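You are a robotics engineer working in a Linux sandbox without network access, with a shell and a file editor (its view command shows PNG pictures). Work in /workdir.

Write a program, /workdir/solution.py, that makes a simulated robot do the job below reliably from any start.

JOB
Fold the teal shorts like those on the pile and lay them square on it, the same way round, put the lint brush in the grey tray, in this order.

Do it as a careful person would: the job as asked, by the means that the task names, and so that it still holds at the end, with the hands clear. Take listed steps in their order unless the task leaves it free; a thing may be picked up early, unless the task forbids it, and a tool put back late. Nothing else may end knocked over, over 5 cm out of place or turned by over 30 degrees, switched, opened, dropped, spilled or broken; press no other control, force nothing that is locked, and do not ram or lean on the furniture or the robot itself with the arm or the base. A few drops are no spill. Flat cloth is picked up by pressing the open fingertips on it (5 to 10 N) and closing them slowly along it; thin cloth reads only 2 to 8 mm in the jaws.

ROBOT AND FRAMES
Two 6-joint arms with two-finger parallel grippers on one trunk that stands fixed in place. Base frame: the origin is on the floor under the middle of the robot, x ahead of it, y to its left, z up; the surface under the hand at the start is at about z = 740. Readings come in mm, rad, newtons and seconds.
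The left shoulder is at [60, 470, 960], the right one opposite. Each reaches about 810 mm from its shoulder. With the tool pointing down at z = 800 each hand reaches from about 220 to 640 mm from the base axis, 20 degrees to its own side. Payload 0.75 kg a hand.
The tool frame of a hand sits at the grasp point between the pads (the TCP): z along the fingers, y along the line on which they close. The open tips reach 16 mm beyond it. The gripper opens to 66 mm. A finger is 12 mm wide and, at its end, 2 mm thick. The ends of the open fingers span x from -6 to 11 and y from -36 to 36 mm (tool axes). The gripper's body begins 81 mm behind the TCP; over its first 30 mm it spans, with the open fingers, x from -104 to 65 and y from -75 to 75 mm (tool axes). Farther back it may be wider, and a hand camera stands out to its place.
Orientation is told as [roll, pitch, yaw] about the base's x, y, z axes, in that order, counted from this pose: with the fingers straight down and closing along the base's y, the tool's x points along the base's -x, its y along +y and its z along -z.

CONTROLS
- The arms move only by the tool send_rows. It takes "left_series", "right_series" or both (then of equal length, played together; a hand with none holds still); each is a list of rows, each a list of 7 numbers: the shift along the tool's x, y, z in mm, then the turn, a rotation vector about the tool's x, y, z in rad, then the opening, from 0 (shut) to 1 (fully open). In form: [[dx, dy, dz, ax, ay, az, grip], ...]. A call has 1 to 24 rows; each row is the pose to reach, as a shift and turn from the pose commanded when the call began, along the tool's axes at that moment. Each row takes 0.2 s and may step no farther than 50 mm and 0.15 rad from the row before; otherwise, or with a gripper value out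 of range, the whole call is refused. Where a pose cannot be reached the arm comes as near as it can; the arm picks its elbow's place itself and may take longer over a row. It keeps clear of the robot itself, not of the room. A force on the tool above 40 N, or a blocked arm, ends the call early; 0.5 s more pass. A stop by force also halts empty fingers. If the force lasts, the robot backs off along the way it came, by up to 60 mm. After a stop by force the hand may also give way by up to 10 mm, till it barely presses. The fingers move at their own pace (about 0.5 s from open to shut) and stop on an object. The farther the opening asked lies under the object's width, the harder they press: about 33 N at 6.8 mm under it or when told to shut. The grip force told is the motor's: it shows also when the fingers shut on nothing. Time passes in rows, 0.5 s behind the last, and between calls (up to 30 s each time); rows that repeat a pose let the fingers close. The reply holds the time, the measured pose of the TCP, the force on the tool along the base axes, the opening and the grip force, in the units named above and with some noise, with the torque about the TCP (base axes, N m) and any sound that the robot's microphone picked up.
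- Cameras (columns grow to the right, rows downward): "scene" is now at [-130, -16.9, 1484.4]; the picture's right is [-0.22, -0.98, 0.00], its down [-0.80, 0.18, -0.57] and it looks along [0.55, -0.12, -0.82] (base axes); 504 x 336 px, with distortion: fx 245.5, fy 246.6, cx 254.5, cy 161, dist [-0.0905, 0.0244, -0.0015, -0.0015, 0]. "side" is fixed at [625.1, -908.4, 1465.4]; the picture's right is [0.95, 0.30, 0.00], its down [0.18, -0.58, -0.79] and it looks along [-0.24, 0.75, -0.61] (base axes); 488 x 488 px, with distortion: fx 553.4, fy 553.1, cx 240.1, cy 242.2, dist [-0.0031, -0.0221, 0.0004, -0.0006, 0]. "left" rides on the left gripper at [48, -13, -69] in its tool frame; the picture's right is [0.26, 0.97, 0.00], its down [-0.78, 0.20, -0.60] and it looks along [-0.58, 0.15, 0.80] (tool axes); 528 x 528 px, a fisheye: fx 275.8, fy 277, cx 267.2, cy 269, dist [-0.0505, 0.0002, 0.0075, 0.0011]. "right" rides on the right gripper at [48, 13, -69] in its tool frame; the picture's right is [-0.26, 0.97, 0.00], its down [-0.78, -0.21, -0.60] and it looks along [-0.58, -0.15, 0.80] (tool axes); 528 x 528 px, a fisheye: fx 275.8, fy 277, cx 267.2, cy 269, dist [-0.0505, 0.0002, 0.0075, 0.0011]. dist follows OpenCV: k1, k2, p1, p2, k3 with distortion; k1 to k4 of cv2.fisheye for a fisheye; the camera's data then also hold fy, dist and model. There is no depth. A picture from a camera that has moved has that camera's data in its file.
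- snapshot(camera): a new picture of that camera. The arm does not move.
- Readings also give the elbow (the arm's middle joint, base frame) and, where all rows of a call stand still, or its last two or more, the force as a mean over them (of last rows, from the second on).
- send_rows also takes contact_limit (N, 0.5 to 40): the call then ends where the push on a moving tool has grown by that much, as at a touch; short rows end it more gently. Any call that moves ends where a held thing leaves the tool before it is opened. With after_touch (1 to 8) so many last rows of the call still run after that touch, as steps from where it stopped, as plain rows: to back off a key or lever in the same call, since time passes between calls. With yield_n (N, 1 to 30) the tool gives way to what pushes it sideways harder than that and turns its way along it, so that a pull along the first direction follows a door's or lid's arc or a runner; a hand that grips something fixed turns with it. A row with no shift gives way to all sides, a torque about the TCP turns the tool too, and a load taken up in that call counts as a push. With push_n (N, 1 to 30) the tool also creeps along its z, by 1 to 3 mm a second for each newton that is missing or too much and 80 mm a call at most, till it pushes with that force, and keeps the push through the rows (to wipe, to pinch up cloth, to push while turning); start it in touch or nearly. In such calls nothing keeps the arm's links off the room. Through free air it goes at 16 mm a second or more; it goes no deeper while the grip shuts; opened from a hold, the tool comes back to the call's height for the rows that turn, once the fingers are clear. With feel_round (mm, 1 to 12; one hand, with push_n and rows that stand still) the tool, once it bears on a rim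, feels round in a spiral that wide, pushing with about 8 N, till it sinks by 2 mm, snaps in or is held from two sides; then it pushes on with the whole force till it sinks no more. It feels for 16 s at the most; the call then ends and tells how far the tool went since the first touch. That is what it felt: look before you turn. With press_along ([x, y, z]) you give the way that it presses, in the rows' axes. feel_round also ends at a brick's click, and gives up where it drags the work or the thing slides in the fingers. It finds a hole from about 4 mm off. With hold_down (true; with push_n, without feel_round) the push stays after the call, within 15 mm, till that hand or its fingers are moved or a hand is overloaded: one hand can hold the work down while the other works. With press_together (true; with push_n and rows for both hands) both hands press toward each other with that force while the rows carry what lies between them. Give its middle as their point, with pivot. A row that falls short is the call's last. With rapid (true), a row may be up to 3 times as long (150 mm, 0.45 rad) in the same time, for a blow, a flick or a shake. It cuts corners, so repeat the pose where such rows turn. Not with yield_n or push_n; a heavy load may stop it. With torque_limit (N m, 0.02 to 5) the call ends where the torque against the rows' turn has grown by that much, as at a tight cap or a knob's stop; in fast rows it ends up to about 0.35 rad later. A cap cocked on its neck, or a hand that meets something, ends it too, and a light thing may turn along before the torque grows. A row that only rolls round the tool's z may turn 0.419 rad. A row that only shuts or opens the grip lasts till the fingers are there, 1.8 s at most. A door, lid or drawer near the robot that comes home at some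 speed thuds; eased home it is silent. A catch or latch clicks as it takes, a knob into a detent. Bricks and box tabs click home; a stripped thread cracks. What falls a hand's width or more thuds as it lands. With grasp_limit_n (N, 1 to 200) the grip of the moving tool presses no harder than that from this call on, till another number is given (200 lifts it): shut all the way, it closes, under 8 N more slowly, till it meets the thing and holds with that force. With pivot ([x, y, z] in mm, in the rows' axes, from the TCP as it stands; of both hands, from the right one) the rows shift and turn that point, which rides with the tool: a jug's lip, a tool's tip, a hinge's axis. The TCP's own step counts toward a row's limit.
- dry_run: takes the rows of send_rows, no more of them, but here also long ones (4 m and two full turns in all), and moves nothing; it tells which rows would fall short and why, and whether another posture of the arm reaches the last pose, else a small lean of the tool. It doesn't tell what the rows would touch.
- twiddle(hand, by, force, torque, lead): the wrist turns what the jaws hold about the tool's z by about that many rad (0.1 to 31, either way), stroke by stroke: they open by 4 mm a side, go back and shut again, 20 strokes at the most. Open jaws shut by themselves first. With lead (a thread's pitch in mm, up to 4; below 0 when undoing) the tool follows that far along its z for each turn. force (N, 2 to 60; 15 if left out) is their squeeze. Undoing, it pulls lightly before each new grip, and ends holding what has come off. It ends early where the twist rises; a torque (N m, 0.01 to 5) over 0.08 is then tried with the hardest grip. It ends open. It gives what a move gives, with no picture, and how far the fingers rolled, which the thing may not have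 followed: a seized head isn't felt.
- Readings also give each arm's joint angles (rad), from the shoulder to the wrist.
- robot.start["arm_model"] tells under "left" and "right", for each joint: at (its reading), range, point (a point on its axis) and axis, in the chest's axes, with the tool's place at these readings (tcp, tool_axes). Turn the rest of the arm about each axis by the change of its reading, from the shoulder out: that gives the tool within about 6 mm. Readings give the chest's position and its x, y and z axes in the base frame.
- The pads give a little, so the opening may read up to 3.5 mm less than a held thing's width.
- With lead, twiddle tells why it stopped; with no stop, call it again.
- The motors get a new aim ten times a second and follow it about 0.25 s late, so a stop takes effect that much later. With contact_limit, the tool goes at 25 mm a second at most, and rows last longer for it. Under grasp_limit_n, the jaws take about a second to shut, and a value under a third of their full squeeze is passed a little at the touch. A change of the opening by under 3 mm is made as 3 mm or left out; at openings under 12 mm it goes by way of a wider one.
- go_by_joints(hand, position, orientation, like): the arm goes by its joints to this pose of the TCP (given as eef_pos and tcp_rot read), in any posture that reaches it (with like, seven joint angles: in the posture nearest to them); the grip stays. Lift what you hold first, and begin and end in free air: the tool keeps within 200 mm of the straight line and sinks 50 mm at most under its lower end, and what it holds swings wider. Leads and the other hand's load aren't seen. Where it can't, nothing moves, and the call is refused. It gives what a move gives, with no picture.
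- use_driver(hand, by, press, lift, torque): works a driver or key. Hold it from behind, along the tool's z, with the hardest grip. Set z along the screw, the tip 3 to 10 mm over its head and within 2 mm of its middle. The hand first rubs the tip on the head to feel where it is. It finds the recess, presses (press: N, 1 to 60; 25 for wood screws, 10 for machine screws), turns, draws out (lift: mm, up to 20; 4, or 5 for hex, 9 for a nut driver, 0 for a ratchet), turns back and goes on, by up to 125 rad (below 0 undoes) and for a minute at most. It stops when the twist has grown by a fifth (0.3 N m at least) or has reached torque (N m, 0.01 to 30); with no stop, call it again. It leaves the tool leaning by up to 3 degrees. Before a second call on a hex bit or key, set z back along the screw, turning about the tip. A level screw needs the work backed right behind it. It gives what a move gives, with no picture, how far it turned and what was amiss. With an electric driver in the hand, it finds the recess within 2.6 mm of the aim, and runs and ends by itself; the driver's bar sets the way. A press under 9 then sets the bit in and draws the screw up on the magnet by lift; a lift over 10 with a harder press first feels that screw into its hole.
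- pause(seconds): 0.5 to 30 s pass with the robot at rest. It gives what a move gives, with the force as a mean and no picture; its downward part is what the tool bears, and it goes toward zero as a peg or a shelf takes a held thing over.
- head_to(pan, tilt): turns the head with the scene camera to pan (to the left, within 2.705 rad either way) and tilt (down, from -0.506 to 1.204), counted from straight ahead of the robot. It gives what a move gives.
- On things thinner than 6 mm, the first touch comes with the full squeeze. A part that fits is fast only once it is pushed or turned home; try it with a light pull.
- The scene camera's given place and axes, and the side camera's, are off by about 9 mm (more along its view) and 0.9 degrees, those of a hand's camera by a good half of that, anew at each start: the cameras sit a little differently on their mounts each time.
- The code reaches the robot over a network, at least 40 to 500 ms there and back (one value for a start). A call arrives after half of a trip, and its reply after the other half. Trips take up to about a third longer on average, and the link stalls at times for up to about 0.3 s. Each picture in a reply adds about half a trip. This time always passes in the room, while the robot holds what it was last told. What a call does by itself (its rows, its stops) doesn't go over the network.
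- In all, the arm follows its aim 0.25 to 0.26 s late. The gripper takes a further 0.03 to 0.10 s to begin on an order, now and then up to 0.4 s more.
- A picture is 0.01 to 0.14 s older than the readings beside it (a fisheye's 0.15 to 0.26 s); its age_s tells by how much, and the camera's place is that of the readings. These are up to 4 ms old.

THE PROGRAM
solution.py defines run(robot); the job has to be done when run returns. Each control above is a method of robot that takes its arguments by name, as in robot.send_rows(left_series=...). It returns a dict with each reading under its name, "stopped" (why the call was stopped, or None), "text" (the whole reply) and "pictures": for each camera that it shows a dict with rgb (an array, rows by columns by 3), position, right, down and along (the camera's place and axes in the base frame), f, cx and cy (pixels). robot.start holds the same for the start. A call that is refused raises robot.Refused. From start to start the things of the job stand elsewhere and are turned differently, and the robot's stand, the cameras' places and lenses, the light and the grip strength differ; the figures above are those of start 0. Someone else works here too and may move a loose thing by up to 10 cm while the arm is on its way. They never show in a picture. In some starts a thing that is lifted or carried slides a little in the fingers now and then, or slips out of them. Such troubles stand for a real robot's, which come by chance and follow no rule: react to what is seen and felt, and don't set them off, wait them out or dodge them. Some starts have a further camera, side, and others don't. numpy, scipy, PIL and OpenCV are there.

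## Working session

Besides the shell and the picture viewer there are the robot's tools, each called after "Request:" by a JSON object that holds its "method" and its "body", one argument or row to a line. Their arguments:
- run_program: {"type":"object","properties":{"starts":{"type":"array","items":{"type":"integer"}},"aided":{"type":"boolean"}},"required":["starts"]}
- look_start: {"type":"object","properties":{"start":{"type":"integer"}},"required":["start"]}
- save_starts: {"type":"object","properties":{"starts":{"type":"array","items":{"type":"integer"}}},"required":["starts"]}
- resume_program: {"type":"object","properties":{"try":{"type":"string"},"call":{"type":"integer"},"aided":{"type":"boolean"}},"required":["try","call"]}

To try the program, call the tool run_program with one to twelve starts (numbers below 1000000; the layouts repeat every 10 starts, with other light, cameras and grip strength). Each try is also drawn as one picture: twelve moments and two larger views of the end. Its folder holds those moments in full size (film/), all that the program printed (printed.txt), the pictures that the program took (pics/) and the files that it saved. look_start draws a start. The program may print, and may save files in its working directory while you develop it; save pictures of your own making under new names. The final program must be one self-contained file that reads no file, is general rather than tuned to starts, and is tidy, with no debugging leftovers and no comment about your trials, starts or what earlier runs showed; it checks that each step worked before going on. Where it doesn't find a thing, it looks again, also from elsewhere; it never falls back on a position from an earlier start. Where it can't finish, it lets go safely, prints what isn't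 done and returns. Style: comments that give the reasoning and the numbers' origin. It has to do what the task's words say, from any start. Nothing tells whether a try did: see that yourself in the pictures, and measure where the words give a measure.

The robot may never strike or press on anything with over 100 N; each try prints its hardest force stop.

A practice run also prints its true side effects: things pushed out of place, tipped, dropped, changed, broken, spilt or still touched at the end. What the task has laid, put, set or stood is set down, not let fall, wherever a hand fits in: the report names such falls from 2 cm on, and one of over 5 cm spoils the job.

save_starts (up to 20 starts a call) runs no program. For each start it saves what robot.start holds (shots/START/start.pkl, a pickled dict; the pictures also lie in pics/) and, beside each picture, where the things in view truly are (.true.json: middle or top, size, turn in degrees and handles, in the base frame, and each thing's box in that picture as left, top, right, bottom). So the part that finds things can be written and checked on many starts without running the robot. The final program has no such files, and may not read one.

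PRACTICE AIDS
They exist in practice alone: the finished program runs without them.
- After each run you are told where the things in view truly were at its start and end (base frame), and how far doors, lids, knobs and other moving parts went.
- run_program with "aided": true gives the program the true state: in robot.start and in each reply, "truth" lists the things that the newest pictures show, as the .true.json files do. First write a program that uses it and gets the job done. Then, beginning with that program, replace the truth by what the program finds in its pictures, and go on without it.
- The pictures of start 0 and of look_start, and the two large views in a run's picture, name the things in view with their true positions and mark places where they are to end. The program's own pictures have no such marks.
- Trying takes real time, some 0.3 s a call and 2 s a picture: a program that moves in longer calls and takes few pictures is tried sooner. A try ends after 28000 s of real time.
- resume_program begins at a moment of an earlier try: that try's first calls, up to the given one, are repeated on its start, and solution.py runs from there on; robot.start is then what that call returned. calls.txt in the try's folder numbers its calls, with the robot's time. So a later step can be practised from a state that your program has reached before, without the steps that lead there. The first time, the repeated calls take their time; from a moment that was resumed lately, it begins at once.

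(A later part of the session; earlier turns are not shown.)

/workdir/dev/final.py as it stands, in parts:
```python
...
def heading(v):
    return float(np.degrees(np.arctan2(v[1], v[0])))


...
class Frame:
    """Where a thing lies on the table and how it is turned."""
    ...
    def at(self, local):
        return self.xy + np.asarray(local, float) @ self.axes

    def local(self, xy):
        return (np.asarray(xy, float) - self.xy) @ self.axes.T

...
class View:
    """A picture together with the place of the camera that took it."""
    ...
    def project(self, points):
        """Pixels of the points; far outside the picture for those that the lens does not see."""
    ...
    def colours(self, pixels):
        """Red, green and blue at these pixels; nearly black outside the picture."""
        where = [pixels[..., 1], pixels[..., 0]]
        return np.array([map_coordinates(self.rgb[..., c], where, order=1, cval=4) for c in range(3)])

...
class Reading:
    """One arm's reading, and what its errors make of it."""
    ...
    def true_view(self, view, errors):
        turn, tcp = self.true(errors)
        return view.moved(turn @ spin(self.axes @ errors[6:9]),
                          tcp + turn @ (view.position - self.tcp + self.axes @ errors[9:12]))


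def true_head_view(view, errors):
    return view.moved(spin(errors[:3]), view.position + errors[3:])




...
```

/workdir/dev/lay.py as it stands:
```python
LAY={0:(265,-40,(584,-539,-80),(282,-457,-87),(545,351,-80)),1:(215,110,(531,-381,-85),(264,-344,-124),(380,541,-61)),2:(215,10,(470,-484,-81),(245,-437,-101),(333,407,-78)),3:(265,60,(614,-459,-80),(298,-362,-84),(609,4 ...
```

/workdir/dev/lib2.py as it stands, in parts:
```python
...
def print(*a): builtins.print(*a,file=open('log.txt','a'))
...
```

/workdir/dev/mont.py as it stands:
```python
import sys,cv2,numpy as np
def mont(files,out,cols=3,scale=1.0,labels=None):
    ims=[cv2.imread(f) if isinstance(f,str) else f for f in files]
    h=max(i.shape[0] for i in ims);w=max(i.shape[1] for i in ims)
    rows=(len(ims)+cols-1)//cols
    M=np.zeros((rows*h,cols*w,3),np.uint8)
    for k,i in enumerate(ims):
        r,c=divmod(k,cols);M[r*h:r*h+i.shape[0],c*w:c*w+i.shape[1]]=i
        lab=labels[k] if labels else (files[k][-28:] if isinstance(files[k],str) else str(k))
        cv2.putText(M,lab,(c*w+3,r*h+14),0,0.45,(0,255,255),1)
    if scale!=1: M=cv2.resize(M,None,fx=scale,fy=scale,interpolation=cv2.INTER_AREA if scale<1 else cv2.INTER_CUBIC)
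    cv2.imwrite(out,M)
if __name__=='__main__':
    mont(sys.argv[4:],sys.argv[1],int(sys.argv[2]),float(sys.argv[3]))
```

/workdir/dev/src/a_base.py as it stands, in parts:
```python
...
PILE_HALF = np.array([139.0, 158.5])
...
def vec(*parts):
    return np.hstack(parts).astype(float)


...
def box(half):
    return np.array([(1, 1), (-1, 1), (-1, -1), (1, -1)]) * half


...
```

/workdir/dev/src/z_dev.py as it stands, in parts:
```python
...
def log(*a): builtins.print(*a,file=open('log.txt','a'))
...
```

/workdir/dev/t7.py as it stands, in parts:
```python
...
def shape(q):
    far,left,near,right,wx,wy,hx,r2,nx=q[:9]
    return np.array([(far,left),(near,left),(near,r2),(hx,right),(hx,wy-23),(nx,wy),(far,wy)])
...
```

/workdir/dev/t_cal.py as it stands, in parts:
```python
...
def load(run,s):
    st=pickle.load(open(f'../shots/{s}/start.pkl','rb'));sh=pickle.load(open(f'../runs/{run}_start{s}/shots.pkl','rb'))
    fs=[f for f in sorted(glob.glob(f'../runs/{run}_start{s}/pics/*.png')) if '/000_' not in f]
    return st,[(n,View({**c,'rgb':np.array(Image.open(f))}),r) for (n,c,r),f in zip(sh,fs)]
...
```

```bash
cd /workdir; grep -v "^      \[" runs/014_start4/log.txt | cut -c1-200
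```

```text
> calibrate 
   #0 SH [[215,427,746],[215,-207,746],[694,-89,747],[694,304,751]] n[695,110,742] top758 B(282,-419,751,-90,t0) T(467,529,0) P(569,-413,10) P(562,-409,7)
< calibrate F(699,98,-0.6)
< find_tray F(484,518,0.0)
> fold_lengthwise  F(699,98,-0.6) F(484,518,0.0)
> take_hem_corner  F(699,98,-0.6) F(484,518,0.0)
> pinch  
< pinch None
< take_hem_corner (F(699,98,-0.6),294.7)
   #13 SH [[232,48,835],[218,-206,744],[687,-80,745],[687,136,753]] n[686,119,742] top847 B(282,-419,751,-90,t0) P(569,-413,10) P(562,-409,7)
< fit_right_half F(689,112,0.7)
> take_side_seam  F(689,112,0.7) -42.9
< take_side_seam None
   #15 SH [[233,45,836],[218,-206,744],[687,-80,745],[687,136,753]] n[686,119,742] top848 B(282,-419,751,-90,t0)
   #16 SH [[224,-160,784],[218,-206,744],[687,-80,744],[685,-66,755]] n[686,116,752] top821 B(282,-419,751,-90,t0) P(562,-409,7) P(569,-413,10)
< fit_fold [-6.6 -4.3]
   #17 SH [[223,-179,774],[216,-206,742],[687,-80,744],[686,-66,755]] n[685,116,753] top795 B(282,-419,751,-90,t0) P(562,-409,7) P(569,-413,10)
< fit_fold [-7.6 -7.7]
   #18 SH [[223,-180,774],[216,-206,742],[687,-80,744],[686,-66,755]] n[685,116,753] top796 B(282,-419,751,-90,t0) P(562,-409,7) P(569,-413,10)
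< fit_fold [-7.7 -7.6]
< fold_lengthwise None
   #20 SH [[258,-203,755],[216,-206,742],[687,-80,744],[686,-66,755]] n[685,116,752] top773 B(282,-419,751,-90,t0) T(467,529,0) P(569,-413,10) P(562,-409,7)
< fit_right_half F(697,120,1.7)
< fit_fold [-13.9  -8.5]
< find_pile F(573,-421,9.6)
< find_tray F(484,521,0.0)
< find_brush F(290,-423,-89.1)
< plan_meeting (F(450,-230,20.0),F(697,275,0.0))
> slide_shorts  F(697,120,1.7) F(697,275,0.0)
> drag  left F(697,120,1.7) F(697,275,0.0) (-255.0,-45.0) 745.5 -90.0
< drag None
< slide_shorts None
   #26 SH [[243,-36,755],[202,-39,743],[674,69,744],[673,84,756]] n[682,266,750] top772 B(282,-419,751,-90,t0) T(467,529,0) P(569,-413,10) P(562,-409,7)
> slide_pile  F(573,-421,9.6) F(450,-230,20.0) 772.0 15.0
> drag  right F(573,-421,9.6) F(450,-230,20.0) [-19.6  46. ] 772.0 17.8
< drag None
   #27 SH [[243,-36,755],[202,-39,743],[674,69,744],[673,84,756]] n[682,266,750] top772 B(282,-419,751,-90,t0) T(467,529,0)
< find_pile F(449,-241,14.5)
> drag  right F(449,-241,14.5) F(450,-230,20.0) [2.1 5.2] 772.0 31.1
< drag None
< find_pile F(453,-236,16.2)
< slide_pile F(453,-236,16.2)
< fit_right_half F(693,270,-0.2)
< fit_fold [-11.8  -2.3]
> lay_on_pile  F(693,270,-0.2) [-11.8  -2.3] F(453,-236,16.2)
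> pinch  
< pinch None
   #31 SH [[408,-49,893],[422,-64,865],[450,45,792],[471,64,810]] n[479,232,812] top1078 B(282,-419,751,-90,t0) P(445,-226,16) P(438,-223,14) T(467,529,0)
   #33 SH [[597,-309,899],[616,-344,878],[642,-220,804],[644,-192,826]] n[602,-33,827] top1090 B(282,-419,751,-90,t0) P(445,-226,16) P(438,-223,14)
   #35 SH [[516,-343,773],[560,-365,746],[624,-227,741],[630,-202,752]] n[552,-43,741] top961 B(282,-419,751,-90,t0) P(445,-226,16) P(438,-223,14)
   #37 SH [[512,-344,773],[562,-368,753],[614,-233,754],[604,-221,787]] n[558,-46,781] top835 B(282,-419,751,-90,t0) P(445,-226,16) P(438,-223,14)
   #39 SH [[509,-345,773],[556,-373,762],[605,-236,769],[588,-223,793]] n[542,-49,786] top814 B(282,-419,751,-90,t0) P(445,-226,16) P(438,-223,14)
   #41 SH [[508,-345,773],[555,-373,764],[603,-236,770],[587,-223,793]] n[541,-50,787] top812 B(282,-419,751,-90,t0) P(445,-226,16) P(438,-223,14)
< lay_on_pile None
   #43 SH [[508,-345,773],[554,-374,763],[603,-236,771],[587,-224,792]] n[541,-48,781] top806 B(282,-419,751,-90,t0) T(467,529,0)
< find_pile F(456,-237,16.0)
> slide_pile  F(456,-237,16.0) F(573,-421,9.6) 786.0 10.0
> drag  right F(456,-237,16.0) F(573,-421,9.6) [ 14.3 -47.9] 786.0 17.2
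< drag None
   #45 SH [[508,-347,773],[553,-362,741],[649,-364,741],[649,-369,757]] n[668,-178,753] top820 B(282,-419,751,-90,t0) T(467,529,0)
< find_pile None
< find_pile None
< find_pile None
< find_pile None
! slide_pile GiveUp('cannot see the pile')
> let_go 
< let_go None
> put_brush_in_tray 
< find_brush F(289,-423,-89.4)
< find_tray F(484,518,0.0)
> carry_brush  right F(289,-423,-89.4) F(340,0,180.0) 740.0
< find_brush F(280,-424,-89.4)
< carry_brush None
   #52 SH [[509,-347,773],[553,-362,741],[649,-364,741],[649,-369,757]] n[668,-178,753] top822 B(339,3,751,-179,t0) T(467,529,0)
< find_brush F(344,-4,-179.1)
< find_tray F(484,518,0.0)
> carry_brush  left F(344,-4,-179.1) F(484,518,-180.0) 744.0
< find_brush F(337,-8,179.8)
   #55 SH [[509,-347,773],[553,-362,741],[649,-364,741],[649,-369,757]] n[668,-178,753] top822 B(484,526,789,-179,t1) T(467,529,0)
< find_tray F(460,512,0.0)
< carry_brush None
   #56 SH [[509,-347,773],[553,-362,741],[649,-364,741],[649,-369,757]] n[668,-178,753] top822 B(462,519,755,-179,t0) T(467,529,0)
< find_brush None
< find_brush None
< find_brush F(466,500,-177.1)
< find_tray F(484,518,0.0)
< put_brush_in_tray None
< find_pile None
END 1261.2128281593323
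```

View /workdir/runs/014_start4/film.png

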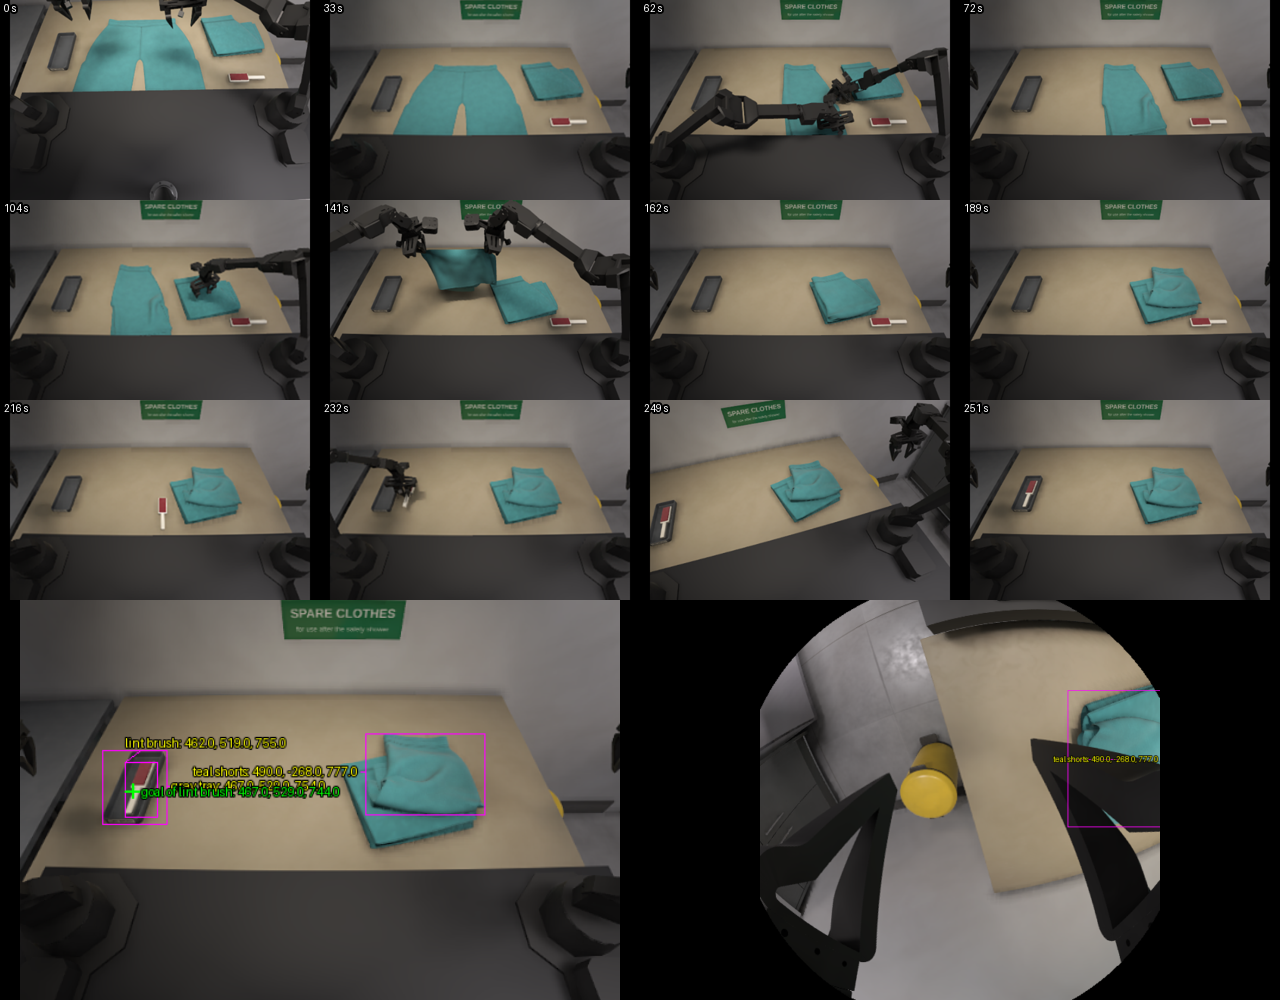

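```bash
cd /workdir/dev; cat > an.py <<'E'
import pickle,glob,sys,time
from PIL import Image
exec(open('/workdir/dev/final.py').read())
np.set_printoptions(precision=0,suppress=True,linewidth=220)
from lay import LAY
from mont import mont
class Try:
    def __init__(t,run,s):
        t.s=s;t.d=f'/workdir/runs/{run}_start{s}';t.sh=pickle.load(open(t.d+'/shots.pkl','rb'));t.fs=[f for f in sorted(glob.glob(t.d+'/pics/*.png')) if '/000_' not in f]
        t.log=open(t.d+'/log.txt').read().splitlines();l=[x for x in t.log if x.startswith('< calibrate')]
        if l:
            e=eval(l[0].split('F')[1]);t.E=Frame(e[:2],e[2]);xh,y0=LAY[s%10][:2];t.T=Frame((xh+480,y0),0)
    def idx(t,step,cam='scene'): return [i for i,q in enumerate(t.sh) if q[0]==cam and q[2]['step']==step]
    def view(t,i):
        c,p,r=t.sh[i];v=View({**p,'rgb':np.array(Image.open(t.fs[i]))})
        if c=='scene': return true_head_view(v,r['head_errors'])
        if c=='side': return v
        return Reading(r,c,pickle.load(open(f'/workdir/shots/{t.s%10}/start.pkl','rb'))['arm_model'][c]).true_view(v,r['errors'][c])
    def truth(t,i,name):
        for j in range(i,-1,-1):
            c=[q for q in t.sh[j][2]['truth'] or [] if q['name']==name]
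            if c: return max(c,key=lambda q:q['centre'][2])
    def corners(t,i): q=t.truth(i,'teal shorts');return np.array(q['own_corners']+[q['neck']]),q['top_z']
    def pile(t,i): q=t.truth(i,'folded teal shorts');return Frame(q['centre'][:2],q['yaw']+90)
    def mine(t,F): return Frame(t.E.at(t.T.local(F.xy)),F.yaw+t.E.yaw)
    def half(t,i):
        C=t.corners(i)[0][[1,2],:2];a=heading(C[1]-C[0])-heading((479,119));F=Frame((0,0),a);return Frame(C.mean(0)-F.at((-240.5,-257.5)),a)
    def crop(t,i,F,z,half=(220,220),k=1):
        g=-np.moveaxis(np.mgrid[-half[0]:half[0]:1/k,-half[1]:half[1]:1/k],0,-1);v=t.view(i);P=F.at(g)
        im=v.colours(v.project(np.dstack([P,np.full(P.shape[:2],z)])));return np.ascontiguousarray(np.uint8(np.clip(np.moveaxis(im,0,-1)*1.2,0,255)))
E
cat > t8.py <<'E'
from an import *
for s in range(10):
    t=Try('014',s);I=t.idx('fold_lengthwise');print('--',s,[l[2:] for l in t.log if l.startswith('< fit_fold')][:-1])
    for i in I[1:]:
        C,top=t.corners(i);F=t.half(i);L=F.local(C[:,:2]);print('   ',i,'hem',L[0]-L[1],'waist',L[3]-L[2],'neck',L[4],'z',C[[0,3,4],2],top)
E
python3 t8.py; python3 - <<'E'
from an import *
fs=[];lb=[]
for s in range(10):
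    t=Try('014',s);i=t.idx('fold_lengthwise')[-1];F=t.mine(t.half(i));fs.append(t.crop(i,Frame(F.at((-240,-150)),F.yaw),744,(280,200),.75));lb.append(str(s))
Image.fromarray(np.vstack([np.hstack(fs[:5]),np.hstack(fs[5:])])).save('m.png')
E
```

```text
-- 0 ['fit_fold [-4.9  1.4]', 'fit_fold [-4.9  0.4]', 'fit_fold [-4.7  0.5]', 'fit_fold [-12.3  -3.3]']
    17 hem [-7. 59.] waist [ 1. 20.] neck [-2. -2.] z [799. 756. 748.] 816.0
    18 hem [-6. 59.] waist [ 1. 20.] neck [-1. -2.] z [799. 756. 748.] 806.0
    19 hem [-6. 59.] waist [ 1. 20.] neck [-2. -2.] z [799. 756. 748.] 802.0
    21 hem [5. 8.] waist [ 1. 19.] neck [-1. -2.] z [751. 755. 748.] 766.0
-- 1 ['fit_fold [ 3.4 -3.1]', 'fit_fold [ 2.4 -4.8]', 'fit_fold [  3.9 -15.5]', 'fit_fold [ 1.9 -9.2]']
    16 hem [11. 46.] waist [-6. 21.] neck [-3. -0.] z [791. 757. 747.] 807.0
    17 hem [10. 45.] waist [-6. 21.] neck [-4. -0.] z [789. 757. 748.] 801.0
    18 hem [16. 29.] waist [-6. 21.] neck [-8.  0.] z [779. 757. 749.] 796.0
    20 hem [17.  9.] waist [-6. 21.] neck [-7.  0.] z [752. 757. 747.] 766.0
-- 2 ['fit_fold [2.2 6.2]', 'fit_fold [2.  1.2]', 'fit_fold [ 1.2 -1.9]', 'fit_fold [ 3.2 -1.2]']
    17 hem [-2. 70.] waist [-12.  34.] neck [-5. -0.] z [782. 761. 745.] 801.0
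    18 hem [ 2. 64.] waist [-11.  33.] neck [-5. -1.] z [788. 761. 745.] 802.0
    19 hem [ 2. 64.] waist [-11.  32.] neck [-6. -0.] z [785. 762. 745.] 800.0
    21 hem [ 0. 47.] waist [-12.  29.] neck [-5. -0.] z [759. 763. 744.] 771.0
-- 3 ['fit_fold [ 3.6 -0.7]', 'fit_fold [ 1.7 -5.9]', 'fit_fold [-5.9 -9.6]', 'fit_fold [-7.  -8.5]']
    16 hem [ 4. 57.] waist [ 7. 32.] neck [-2. -0.] z [787. 754. 743.] 817.0
    17 hem [ 4. 34.] waist [ 8. 31.] neck [-3.  0.] z [779. 754. 744.] 798.0
    18 hem [-3. 34.] waist [ 6. 22.] neck [-3.  1.] z [775. 755. 747.] 792.0
    20 hem [ 8. -0.] waist [ 3. 16.] neck [-3. -0.] z [757. 756. 748.] 765.0
-- 4 ['fit_fold [-6.6 -4.3]', 'fit_fold [-7.6 -7.7]', 'fit_fold [-7.7 -7.6]', 'fit_fold [-13.9  -8.5]']
    16 hem [ 7. 46.] waist [-2. 14.] neck [-2. -3.] z [784. 755. 752.] 821.0
    17 hem [ 7. 27.] waist [-1. 14.] neck [-2. -3.] z [774. 755. 753.] 795.0
    18 hem [ 7. 26.] waist [-1. 14.] neck [-2. -3.] z [774. 755. 753.] 796.0
    20 hem [42.  2.] waist [-1. 14.] neck [-2. -3.] z [755. 755. 752.] 773.0
-- 5 ['fit_fold [-16.6 -14.3]', 'fit_fold [-17.  -18.2]', 'fit_fold [-17.2 -18. ]', 'fit_fold [ -6.4 -13.8]']
    16 hem [13. 48.] waist [ 7. 13.] neck [-3. -4.] z [776. 756. 752.] 823.0
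    17 hem [15. 29.] waist [ 7. 13.] neck [-3. -4.] z [767. 756. 752.] 797.0
    18 hem [15. 30.] waist [ 6. 12.] neck [-3. -4.] z [766. 756. 752.] 797.0
    20 hem [36. -3.] waist [ 6. 11.] neck [-2. -4.] z [758. 756. 751.] 767.0
-- 6 ['fit_fold [-10.1  -8.5]', 'fit_fold [-10.1  -8.1]', 'fit_fold [-9.8 -8.1]', 'fit_fold [-13.1 -10.6]']
    16 hem [ 7. 51.] waist [-3.  8.] neck [-3. -5.] z [785. 756. 754.] 818.0
    17 hem [ 6. 50.] waist [-3.  8.] neck [-3. -5.] z [784. 756. 754.] 807.0
    18 hem [ 6. 50.] waist [-3.  9.] neck [-2. -4.] z [784. 756. 753.] 804.0
    20 hem [30.  4.] waist [-3.  9.] neck [-2. -4.] z [757. 756. 753.] 765.0
-- 7 ['fit_fold [-18.6 -13.8]', 'fit_fold [-18.  -15.4]', 'fit_fold [-18.3 -15.1]', 'fit_fold [-10.  -13.2]']
    16 hem [ 9. 47.] waist [-3.  0.] neck [ -3. -10.] z [782. 755. 758.] 827.0
    17 hem [11. 28.] waist [-3.  1.] neck [ -3. -10.] z [772. 755. 758.] 801.0
    18 hem [13. 28.] waist [-3.  0.] neck [ -3. -10.] z [772. 755. 758.] 803.0
    20 hem [ 37. -10.] waist [-4. -1.] neck [ -2. -10.] z [759. 755. 757.] 769.0
-- 8 ['fit_fold [14.3 11.3]', 'fit_fold [8.6 8.2]', 'fit_fold [6.8 1. ]', 'fit_fold [-6.9 -6.4]']
    16 hem [ 2. 56.] waist [ 9. 55.] neck [-1.  0.] z [788. 753. 742.] 807.0
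    17 hem [-1. 55.] waist [10. 44.] neck [-2.  0.] z [788. 753. 742.] 798.0
    18 hem [-3. 55.] waist [10. 36.] neck [-2.  0.] z [788. 754. 743.] 795.0
    20 hem [ 8. 10.] waist [ 7. 28.] neck [-1.  0.] z [756. 754. 744.] 765.0
-- 9 ['fit_fold [-9.5 -0.9]', 'fit_fold [-9.5 -1.2]', 'fit_fold [-9.4 -1.3]', 'fit_fold [-15.5  -2.8]']
    17 hem [-5. 63.] waist [-4. 17.] neck [-3. -3.] z [791. 756. 749.] 831.0
    18 hem [-5. 60.] waist [-3. 17.] neck [-3. -3.] z [790. 756. 750.] 819.0
    19 hem [-3. 61.] waist [-4. 18.] neck [-2. -3.] z [790. 756. 749.] 813.0
    21 hem [15. 15.] waist [-4. 18.] neck [-1. -3.] z [763. 756. 749.] 765.0
```

View /workdir/dev/m.png

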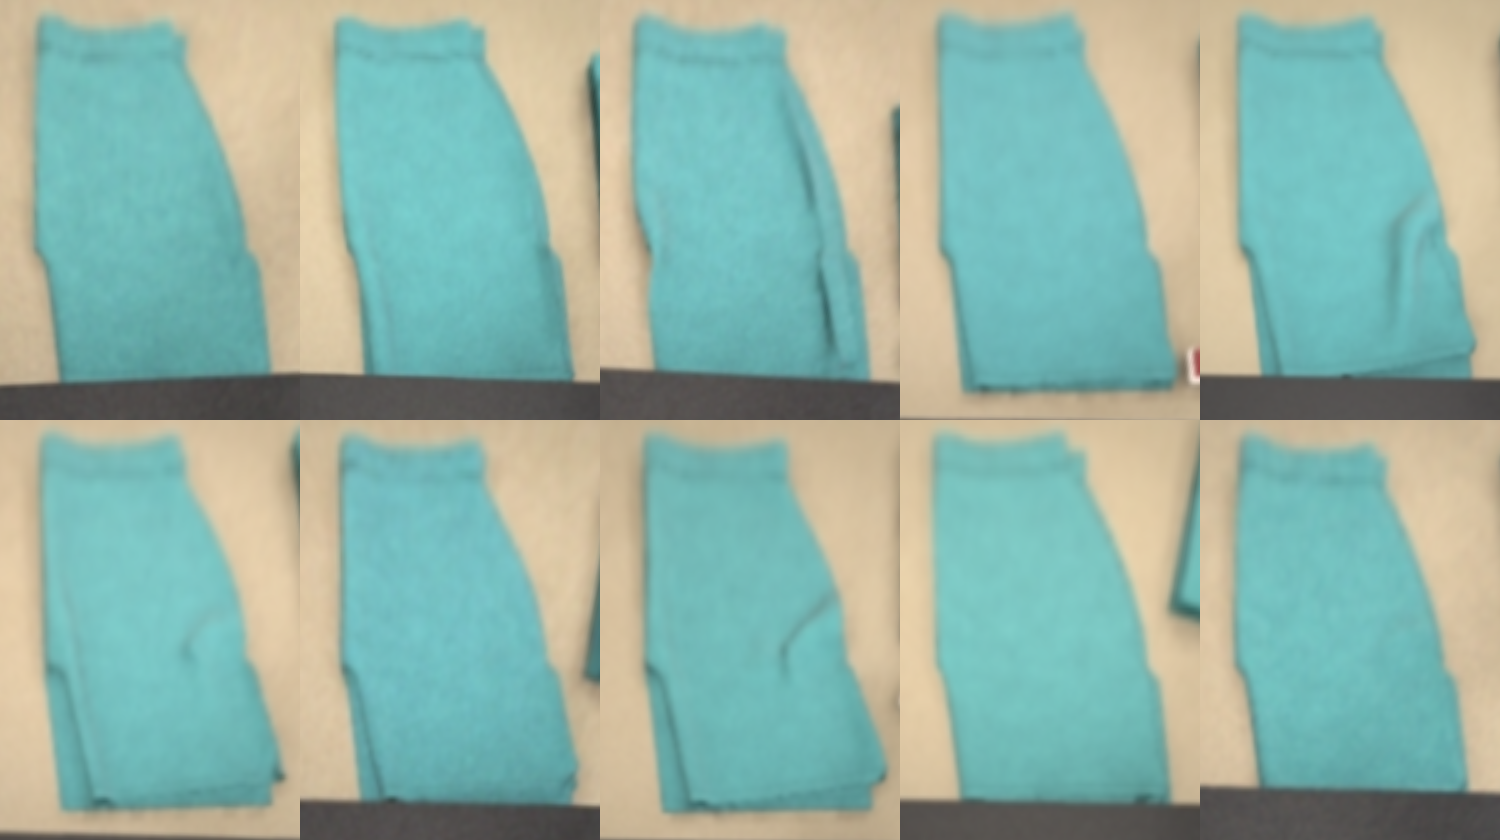

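```bash
cd /workdir; sed -n '/> take_side_seam/,/< fold_lengthwise/p' runs/014_start7/log.txt | cut -c1-130; cd dev; python3 - <<'E'
from an import *
fs=[];lb=[]
for s in range(10):
    t=Try('014',s);I=t.idx('lay_on_pile')
    for i in I[-2:]:
        C,top=t.corners(i);P=t.pile(i);print(s,i,'Lhem,Rhem,Rw,Lw,neck',*[vec(P.local(c[:2]),c[2]) for c in C],top)
    i=I[-1] if I else t.idx('slide_pile')[-1];F=t.mine(t.pile(i));im=t.crop(i,F,778,(200,200),.75)
    cv2.polylines(im,[np.int32((200-box(PILE_HALF))[:,::-1]*.75)],True,(255,255,0));fs.append(im)
Image.fromarray(np.vstack([np.hstack(fs[:5]),np.hstack(fs[5:])])).save('m.png')
E
```

```text
> take_side_seam  F(746,127,1.9) -42.9
      [54.5] r 16  [491.7  -7.4 783.1] e [ 6.1 -3.1 -8.7] F [-7.5 -6.1  4.1] w 65.9 0.1 
      [55.5] r 2  [486.6  15.6 777.5] e [ 1.8 -0.1  0.7] F [-8.6 -7.7  3.9] w 65.9 0.0 
      [56.8] r 3  [484.   62.5 778.6] e [0.6 1.8 1.8] F [-8.2 -8.3  4.7] w 65.9 0.1 
      [58.0] r 3  [482.8 107.3 777.9] e [0.9 1.7 1.1] F [-11.9  -9.8   4.2] w 65.9 0.1 
      [59.4] r 4  [482.3 102.4 772. ] e [ -0.4   0.1 -10.9] F [ 8.6  9.  -1.1] w 2.2 22.5 
      [60.2] r 1  [482.3 101.9 771.7] e [-0.  -0.5 -0.3] F [ 9.3  9.2 -0.3] w 2.2 21.7 
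< take_side_seam None
   #15 SH [[281,37,837],[268,-205,744],[736,-80,745],[734,119,753]] n[736,120,742] top847 B(387,-326,751,-112,t0)
      [62.4] l 6  [294.5 -40.1 839.4] e [ 2.9  2.4 -0.6] F [-2.1  6.9  0.9] w 2.6 22.3 
      [62.4] r 6  [482.3  -0.2 822.8] e [-3.  -1.1 -7.2] F [ 9.9  8.4 -7.1] w 2.2 22.0 
      [64.0] l 5  [ 299.  -126.9  818.8] e [ 4.6  0.6 -1.2] F [-3.3 10.8  1.9] w 2.6 22.4 
      [64.0] r 5  [486.9 -84.5 810. ] e [-1.2 -0.5 -0. ] F [ 9.9  6.7 -6.7] w 2.2 21.8 
      [65.2] l 3  [ 300.4 -160.5  784.4] e [ 4.8  2.  -0.6] F [-2.9 12.8  3. ] w 2.6 22.4 
      [65.2] r 3  [ 491.6 -105.4  790.3] e [ 2.7  3.6 16.3] F [-0.6  2.   2.1] w 2.2 22.3 
   #16 SH [[276,-158,782],[268,-205,744],[736,-80,743],[733,-80,755]] n[735,109,758] top827 B(387,-326,751,-112,t0) P(619,-397,0) 
< fit_fold [-18.6 -13.8]
      [66.5] l 2  [ 302.3 -178.8  773.8] e [ 6.1  3.6 -1.2] F [-2.5 13.4  3.2] w 2.6 21.8 
      [66.5] r 2  [491.8 -95.8 758. ] e [-4.9 -5.5 -6. ] F [-8.7 -5.8  5.7] w 2.2 22.0 
   #17 SH [[278,-177,772],[267,-205,743],[736,-80,743],[733,-79,755]] n[735,109,758] top801 B(387,-326,751,-112,t0) P(619,-397,0) 
< fit_fold [-18.  -15.4]
      [67.6] l 1  [ 304.6 -179.1  774.3] e [ 8.4  3.3 -0.7] F [-1.7 17.2  2.2] w 2.6 22.0 
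      [67.6] r 1  [491.8 -78.  762.9] e [-2.6  2.7 -1.1] F [-12.4  -7.3   4.3] w 2.6 22.3 
   #18 SH [[280,-177,772],[267,-205,743],[736,-80,743],[733,-80,755]] n[735,109,758] top803 B(387,-326,751,-112,t0) P(619,-397,0) 
< fit_fold [-18.3 -15.1]
      [68.7] l 1  [ 308.4 -177.9  774.3] e [12.2  4.5 -0.7] F [4.9 3.4 1.7] w 2.6 21.6 
      [68.7] r 1  [493.4 -63.3 763.1] e [-1.6 -0.4 -0.9] F [-14.6  -8.7   5.4] w 2.6 21.8 
      [69.8] l 1  [ 268.6 -192.6  773.9] e [-39.8 -14.7  -0.4] F [ 1.9 -7.3  0.8] w 35.5 0.1 
      [69.8] r 1  [499.6 -64.7 765.1] e [ 6.2 -1.4  1.9] F [-6.3 -4.4  2.6] w 16.3 0.2 
      [72.0] l 8  [ 268.5 -172.3  850.2] e [ -0.1   0.3 -13.7] F [  4.9 -17.1  -2.8] w 35.5 0.1 
      [72.0] r 8  [ 503.3 -124.2  836.4] e [ 3.6  0.5 -8.6] F [ 9.6  4.6 -6.3] w 16.3 0.0 
      [76.5] l 19  [ 278.7  600.8 1005.4] e [-11.3  13.3  -4.6] F [-4.4 -3.6 -3.9] w 65.6 0.0 
      [76.5] r 19  [ 285.  -587.1 1008.4] e [-5.   0.4 -1.6] F [ 0.2 -0.7 -5.7] w 65.9 0.0 
< fold_lengthwise None
0 41 Lhem,Rhem,Rw,Lw,neck [  49. -142.  774.] [  63. -170.  762.] [149. -55. 772.] [132. -40. 794.] [139. 142. 783.] 811.0
0 43 Lhem,Rhem,Rw,Lw,neck [  49. -142.  774.] [  63. -170.  763.] [149. -55. 772.] [133. -40. 792.] [140. 143. 781.] 805.0
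1 41 Lhem,Rhem,Rw,Lw,neck [  36. -133.  774.] [ 56. 186. 741.] [178.  76. 745.] [135. -17. 792.] [131. 175. 788.] 812.0
1 43 Lhem,Rhem,Rw,Lw,neck [  35. -133.  773.] [ 55. 186. 741.] [180.  75. 744.] [135. -16. 792.] [132. 173. 787.] 813.0
2 42 Lhem,Rhem,Rw,Lw,neck [  19. -106.  780.] [  32. -177.  753.] [141. -64. 760.] [132.   9. 813.] [152. 135. 774.] 814.0
2 44 Lhem,Rhem,Rw,Lw,neck [  19. -106.  780.] [  32. -177.  753.] [141. -64. 760.] [134.   7. 813.] [152. 135. 773.] 813.0
3 40 Lhem,Rhem,Rw,Lw,neck [  56. -137.  774.] [ 80. 247. 741.] [201. 205. 743.] [136. -37. 784.] [124.  67. 836.] 841.0
3 42 Lhem,Rhem,Rw,Lw,neck [  54. -136.  774.] [ 80. 247. 741.] [203. 205. 743.] [135. -37. 783.] [127.  65. 829.] 834.0
4 41 Lhem,Rhem,Rw,Lw,neck [  28. -132.  773.] [  65. -172.  764.] [149. -53. 770.] [137. -36. 793.] [141. 143. 787.] 812.0
4 43 Lhem,Rhem,Rw,Lw,neck [  28. -132.  773.] [  64. -172.  763.] [149. -53. 771.] [137. -37. 792.] [141. 145. 781.] 806.0
5 42 Lhem,Rhem,Rw,Lw,neck [  14. -160.  761.] [  55. -166.  780.] [149. -49. 763.] [140. -47. 806.] [144. 139. 795.] 809.0
5 44 Lhem,Rhem,Rw,Lw,neck [  14. -160.  761.] [  55. -167.  779.] [149. -49. 763.] [142. -48. 803.] [145. 140. 789.] 810.0
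6 44 Lhem,Rhem,Rw,Lw,neck [  19. -152.  773.] [  54. -171.  774.] [144. -48. 772.] [135. -26. 792.] [131. 152. 780.] 811.0
6 46 Lhem,Rhem,Rw,Lw,neck [  19. -152.  773.] [  53. -171.  773.] [143. -48. 772.] [134. -26. 791.] [131. 152. 777.] 804.0
7 46 Lhem,Rhem,Rw,Lw,neck [  21. -156.  769.] [  66. -162.  773.] [149. -45. 773.] [148. -28. 788.] [142. 151. 786.] 803.0
7 48 Lhem,Rhem,Rw,Lw,neck [  21. -157.  769.] [  66. -162.  772.] [149. -45. 772.] [149. -28. 787.] [142. 153. 781.] 804.0
9 42 Lhem,Rhem,Rw,Lw,neck [  39. -124.  773.] [  68. -162.  764.] [136. -68. 769.] [131. -34. 808.] [146. 131. 778.] 808.0
9 44 Lhem,Rhem,Rw,Lw,neck [  39. -124.  773.] [  68. -162.  763.] [136. -68. 769.] [133. -37. 805.] [146. 131. 776.] 805.0
```

View /workdir/dev/m.png

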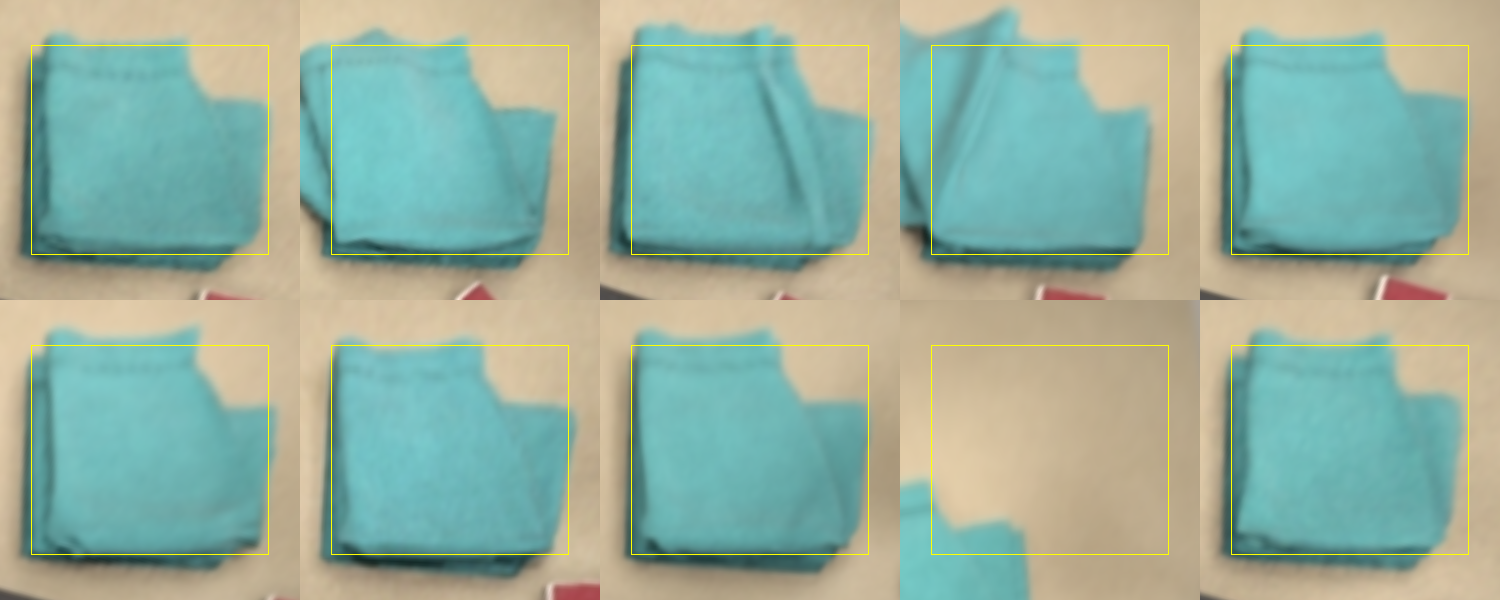

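```bash
cd /workdir; for s in 0 1 2 3 4 5 6 7 8 9; do echo "== $s"; sed -n '/> lay_on_pile/,/< lay_on_pile/p' runs/014_start$s/log.txt | grep "^      \[" | awk '{for(i=1;i<=NF;i++) if($i=="w") {k=$2; v=$(i+1)"/"$(i+2); if ($(i+1)<20) o[k]=o[k]" "v}} END{for(k in o) print k,o[k]}'; done; sed -n '/> lay_on_pile/,/let_go/p' runs/014_start8/log.txt | cut -c1-200 | tail -32
```

```text
== 0
l  3.5/33.4 3.5/32.9 3.5/33.2 3.5/33.1 3.5/32.7 3.5/32.7 3.5/32.8 3.5/32.6
r  8.4/20.0 8.0/19.6 7.7/18.2 7.3/17.6 7.3/17.3 7.3/16.7 7.3/17.0 7.3/17.0
== 1
l  8.1/28.8 8.1/28.5 7.8/26.7 6.7/23.4 6.3/23.6 6.3/23.0 6.3/23.4 6.3/23.9
r  3.0/29.6 3.0/29.0 2.6/29.6 2.6/29.0 2.6/29.4 2.6/28.8 2.6/28.9 2.6/29.4
== 2
l  10.4/18.3 8.7/14.8 8.6/14.8 8.9/15.5 9.0/15.6 9.1/15.2 9.1/15.5 9.1/16.4
r  6.3/12.0 6.3/12.5 6.3/12.7 6.3/12.2 6.3/12.2 6.3/12.6 6.3/12.5 5.2/20.1 5.0/20.1 5.0/19.6 5.0/20.0 4.8/20.5 5.0/19.8 5.0/19.8
== 3
l  11.3/22.8 11.3/21.7 10.9/21.2 8.2/14.9 8.6/15.3 8.6/14.8 8.6/15.4 8.6/15.4
r  5.1/14.1 5.5/8.0 4.3/22.8 4.3/22.9 4.3/23.0 4.3/22.2 4.3/22.7 4.3/22.9 4.3/22.9 4.3/23.0
== 4
l  4.0/33.4 4.0/32.9 3.6/33.4 3.6/33.0 3.6/33.0 3.6/32.4 3.6/33.0 3.6/32.9
r  7.3/28.8 6.9/28.9 6.9/27.9 6.6/27.5 6.6/27.4 6.6/27.9 6.6/27.5 6.9/27.2
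== 5
l  2.5/9.7 3.5/0.6 2.3/33.5 2.3/32.9 2.3/32.6 2.3/32.9 2.3/32.9 2.3/33.4 2.3/32.9 2.3/33.1
r  9.4/32.5 9.2/32.3 9.0/32.1 8.7/31.0 8.5/30.9 6.2/22.6 6.2/23.1 6.2/23.6
== 6
l  3.8/33.1 3.8/32.7 3.8/32.5 3.8/32.6 3.8/32.9 3.6/33.2 3.6/32.6 3.6/32.8
r  9.4/33.3 9.2/32.8 9.0/32.7 8.8/33.0 8.8/33.0 8.8/32.6 8.8/32.9 8.8/32.5
== 7
l  6.4/10.4 6.4/10.5 6.4/10.8 6.4/10.5 6.4/10.5 6.4/10.3 6.4/10.2 4.2/22.1 4.2/21.8 4.2/22.5 4.2/21.8 3.8/21.5 3.8/21.6 3.8/21.8
r  8.0/16.8 7.7/15.1 7.4/15.0 7.0/14.8 7.0/14.1 7.0/13.7 7.0/14.2 7.0/13.9
== 8
l  5.1/3.2 3.0/2.1 19.6/26.1 19.1/25.8 19.1/26.0 19.1/25.9 19.1/26.0 19.1/25.6
r  3.5/26.5 3.5/26.5 19.1/25.9 19.1/26.2 19.1/26.0 19.1/25.8 19.1/25.9 19.1/25.8 19.1/26.4 19.1/26.1 19.1/26.1
== 9
l  2.2/32.8 2.2/33.0 2.2/33.1 2.2/33.3 1.9/33.2 1.9/32.7 2.2/32.8 2.2/32.7
r  3.8/33.3 3.5/32.9 3.5/33.0 3.5/33.0 3.5/32.4 3.5/32.5 3.5/32.9 3.5/33.0
> lay_on_pile  F(697,297,-0.0) [-10.4  -0.8] F(446,-190,1.6)
> pinch  
      [209.8] l 16  [412.4 286.3 803.2] e [-4.7 13.7 -2.3] F [-5.8  4.2  2.3] w 45.8 0.0 
      [209.8] r 16  [422.7  36.6 792.8] e [  5.7  -4.7 -12.7] F [ -9.2 -10.1   0. ] w 46.9 0.1 
      [210.9] l 1  [426.1 272.6 767.5] e [9.  0.1 6. ] F [ 2.1 -0.5  3. ] w 45.8 0.1 
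      [210.9] r 1  [417.2  43.  763.8] e [0.2 1.7 2.3] F [ -9.5 -13.1   2.4] w 46.9 0.0 
      [212.2] l 2  [416.3 271.9 752.7] e [-0.8 -0.7 -1.8] F [-0.2  0.1  2.2] w 45.8 0.0 
      [212.2] r 2  [419.6  44.4 760.5] e [2.6 3.1 6. ] F [1.  2.2 2.4] w 46.9 0.1 
      [213.5] l 2  [415.6 272.7 752.2] e [-1.5  0.2 -2.3] F [1.  0.1 0.3] w 45.8 0.1 
      [213.5] r 2  [417.7  41.4 754.8] e [0.7 0.1 0.3] F [1.2 1.8 2.3] w 46.9 0.0 
      [215.3] l 2  [412.4 272.7 752.3] e [-4.6  0.2 -2.2] F [-5.3  2.8  1.2] w 45.8 0.1 
      [215.3] r 2  [416.   39.8 750.4] e [-1.  -1.5 -4.1] F [4.4 4.8 0.7] w 43.9 0.0 
      [217.4] l 3  [413.1 272.1 746.5] e [ 0.7 -0.6  3. ] F [-4.3  3.1  3.2] w 45.8 0.1 
      [217.4] r 3  [414.8  38.8 745.1] e [-1.2 -1.   1.6] F [-5.3 -7.8  4.4] w 43.7 0.2 
      [219.6] l 4 P [415.3 271.1 741. ] e [ 2.2 -1.  -5.5] F [-2.4  0.9  7.9] w 45.8 0.1 
      [219.6] r 4 P [416.9  41.7 744.1] e [ 2.1  2.9 -1. ] F [ -9.2 -11.6   8. ] w 43.9 0.9 
      [221.7] l 4 P [415.8 271.  740.6] e [ 0.5 -0.1 -0.4] F [-4.   1.1  9.5] w 45.5 0.0 
      [221.7] r 4 P [417.5  42.8 744.1] e [0.7 1.1 0. ] F [ -7.3 -10.2   8.9] w 43.9 0.2 
      [227.7] l 1  [416.  272.2 739.7] e [ 0.2  1.2 -0.9] F [-4.5  0.9  9.4] w 5.1 3.2 
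      [227.7] r 1  [417.   44.7 743.7] e [-0.6  1.9 -0.4] F [-4.6 -4.8  7.5] w 3.5 26.5 
      [229.2] l 1  [416.5 272.1 739.7] e [ 0.5 -0.  -0. ] F [ 0.2 -0.3  3.1] w 3.0 2.1 stopped in row 1 (left hand): the held thing left the tool; the commanded pose is now the 
! pinch Stopped('stopped in row 1 (left hand): the held thing left the tool; the commanded pose is now the measured one')
! lay_on_pile Stopped('stopped in row 1 (left hand): the held thing left the tool; the commanded pose is now the measured one')
> let_go 
```

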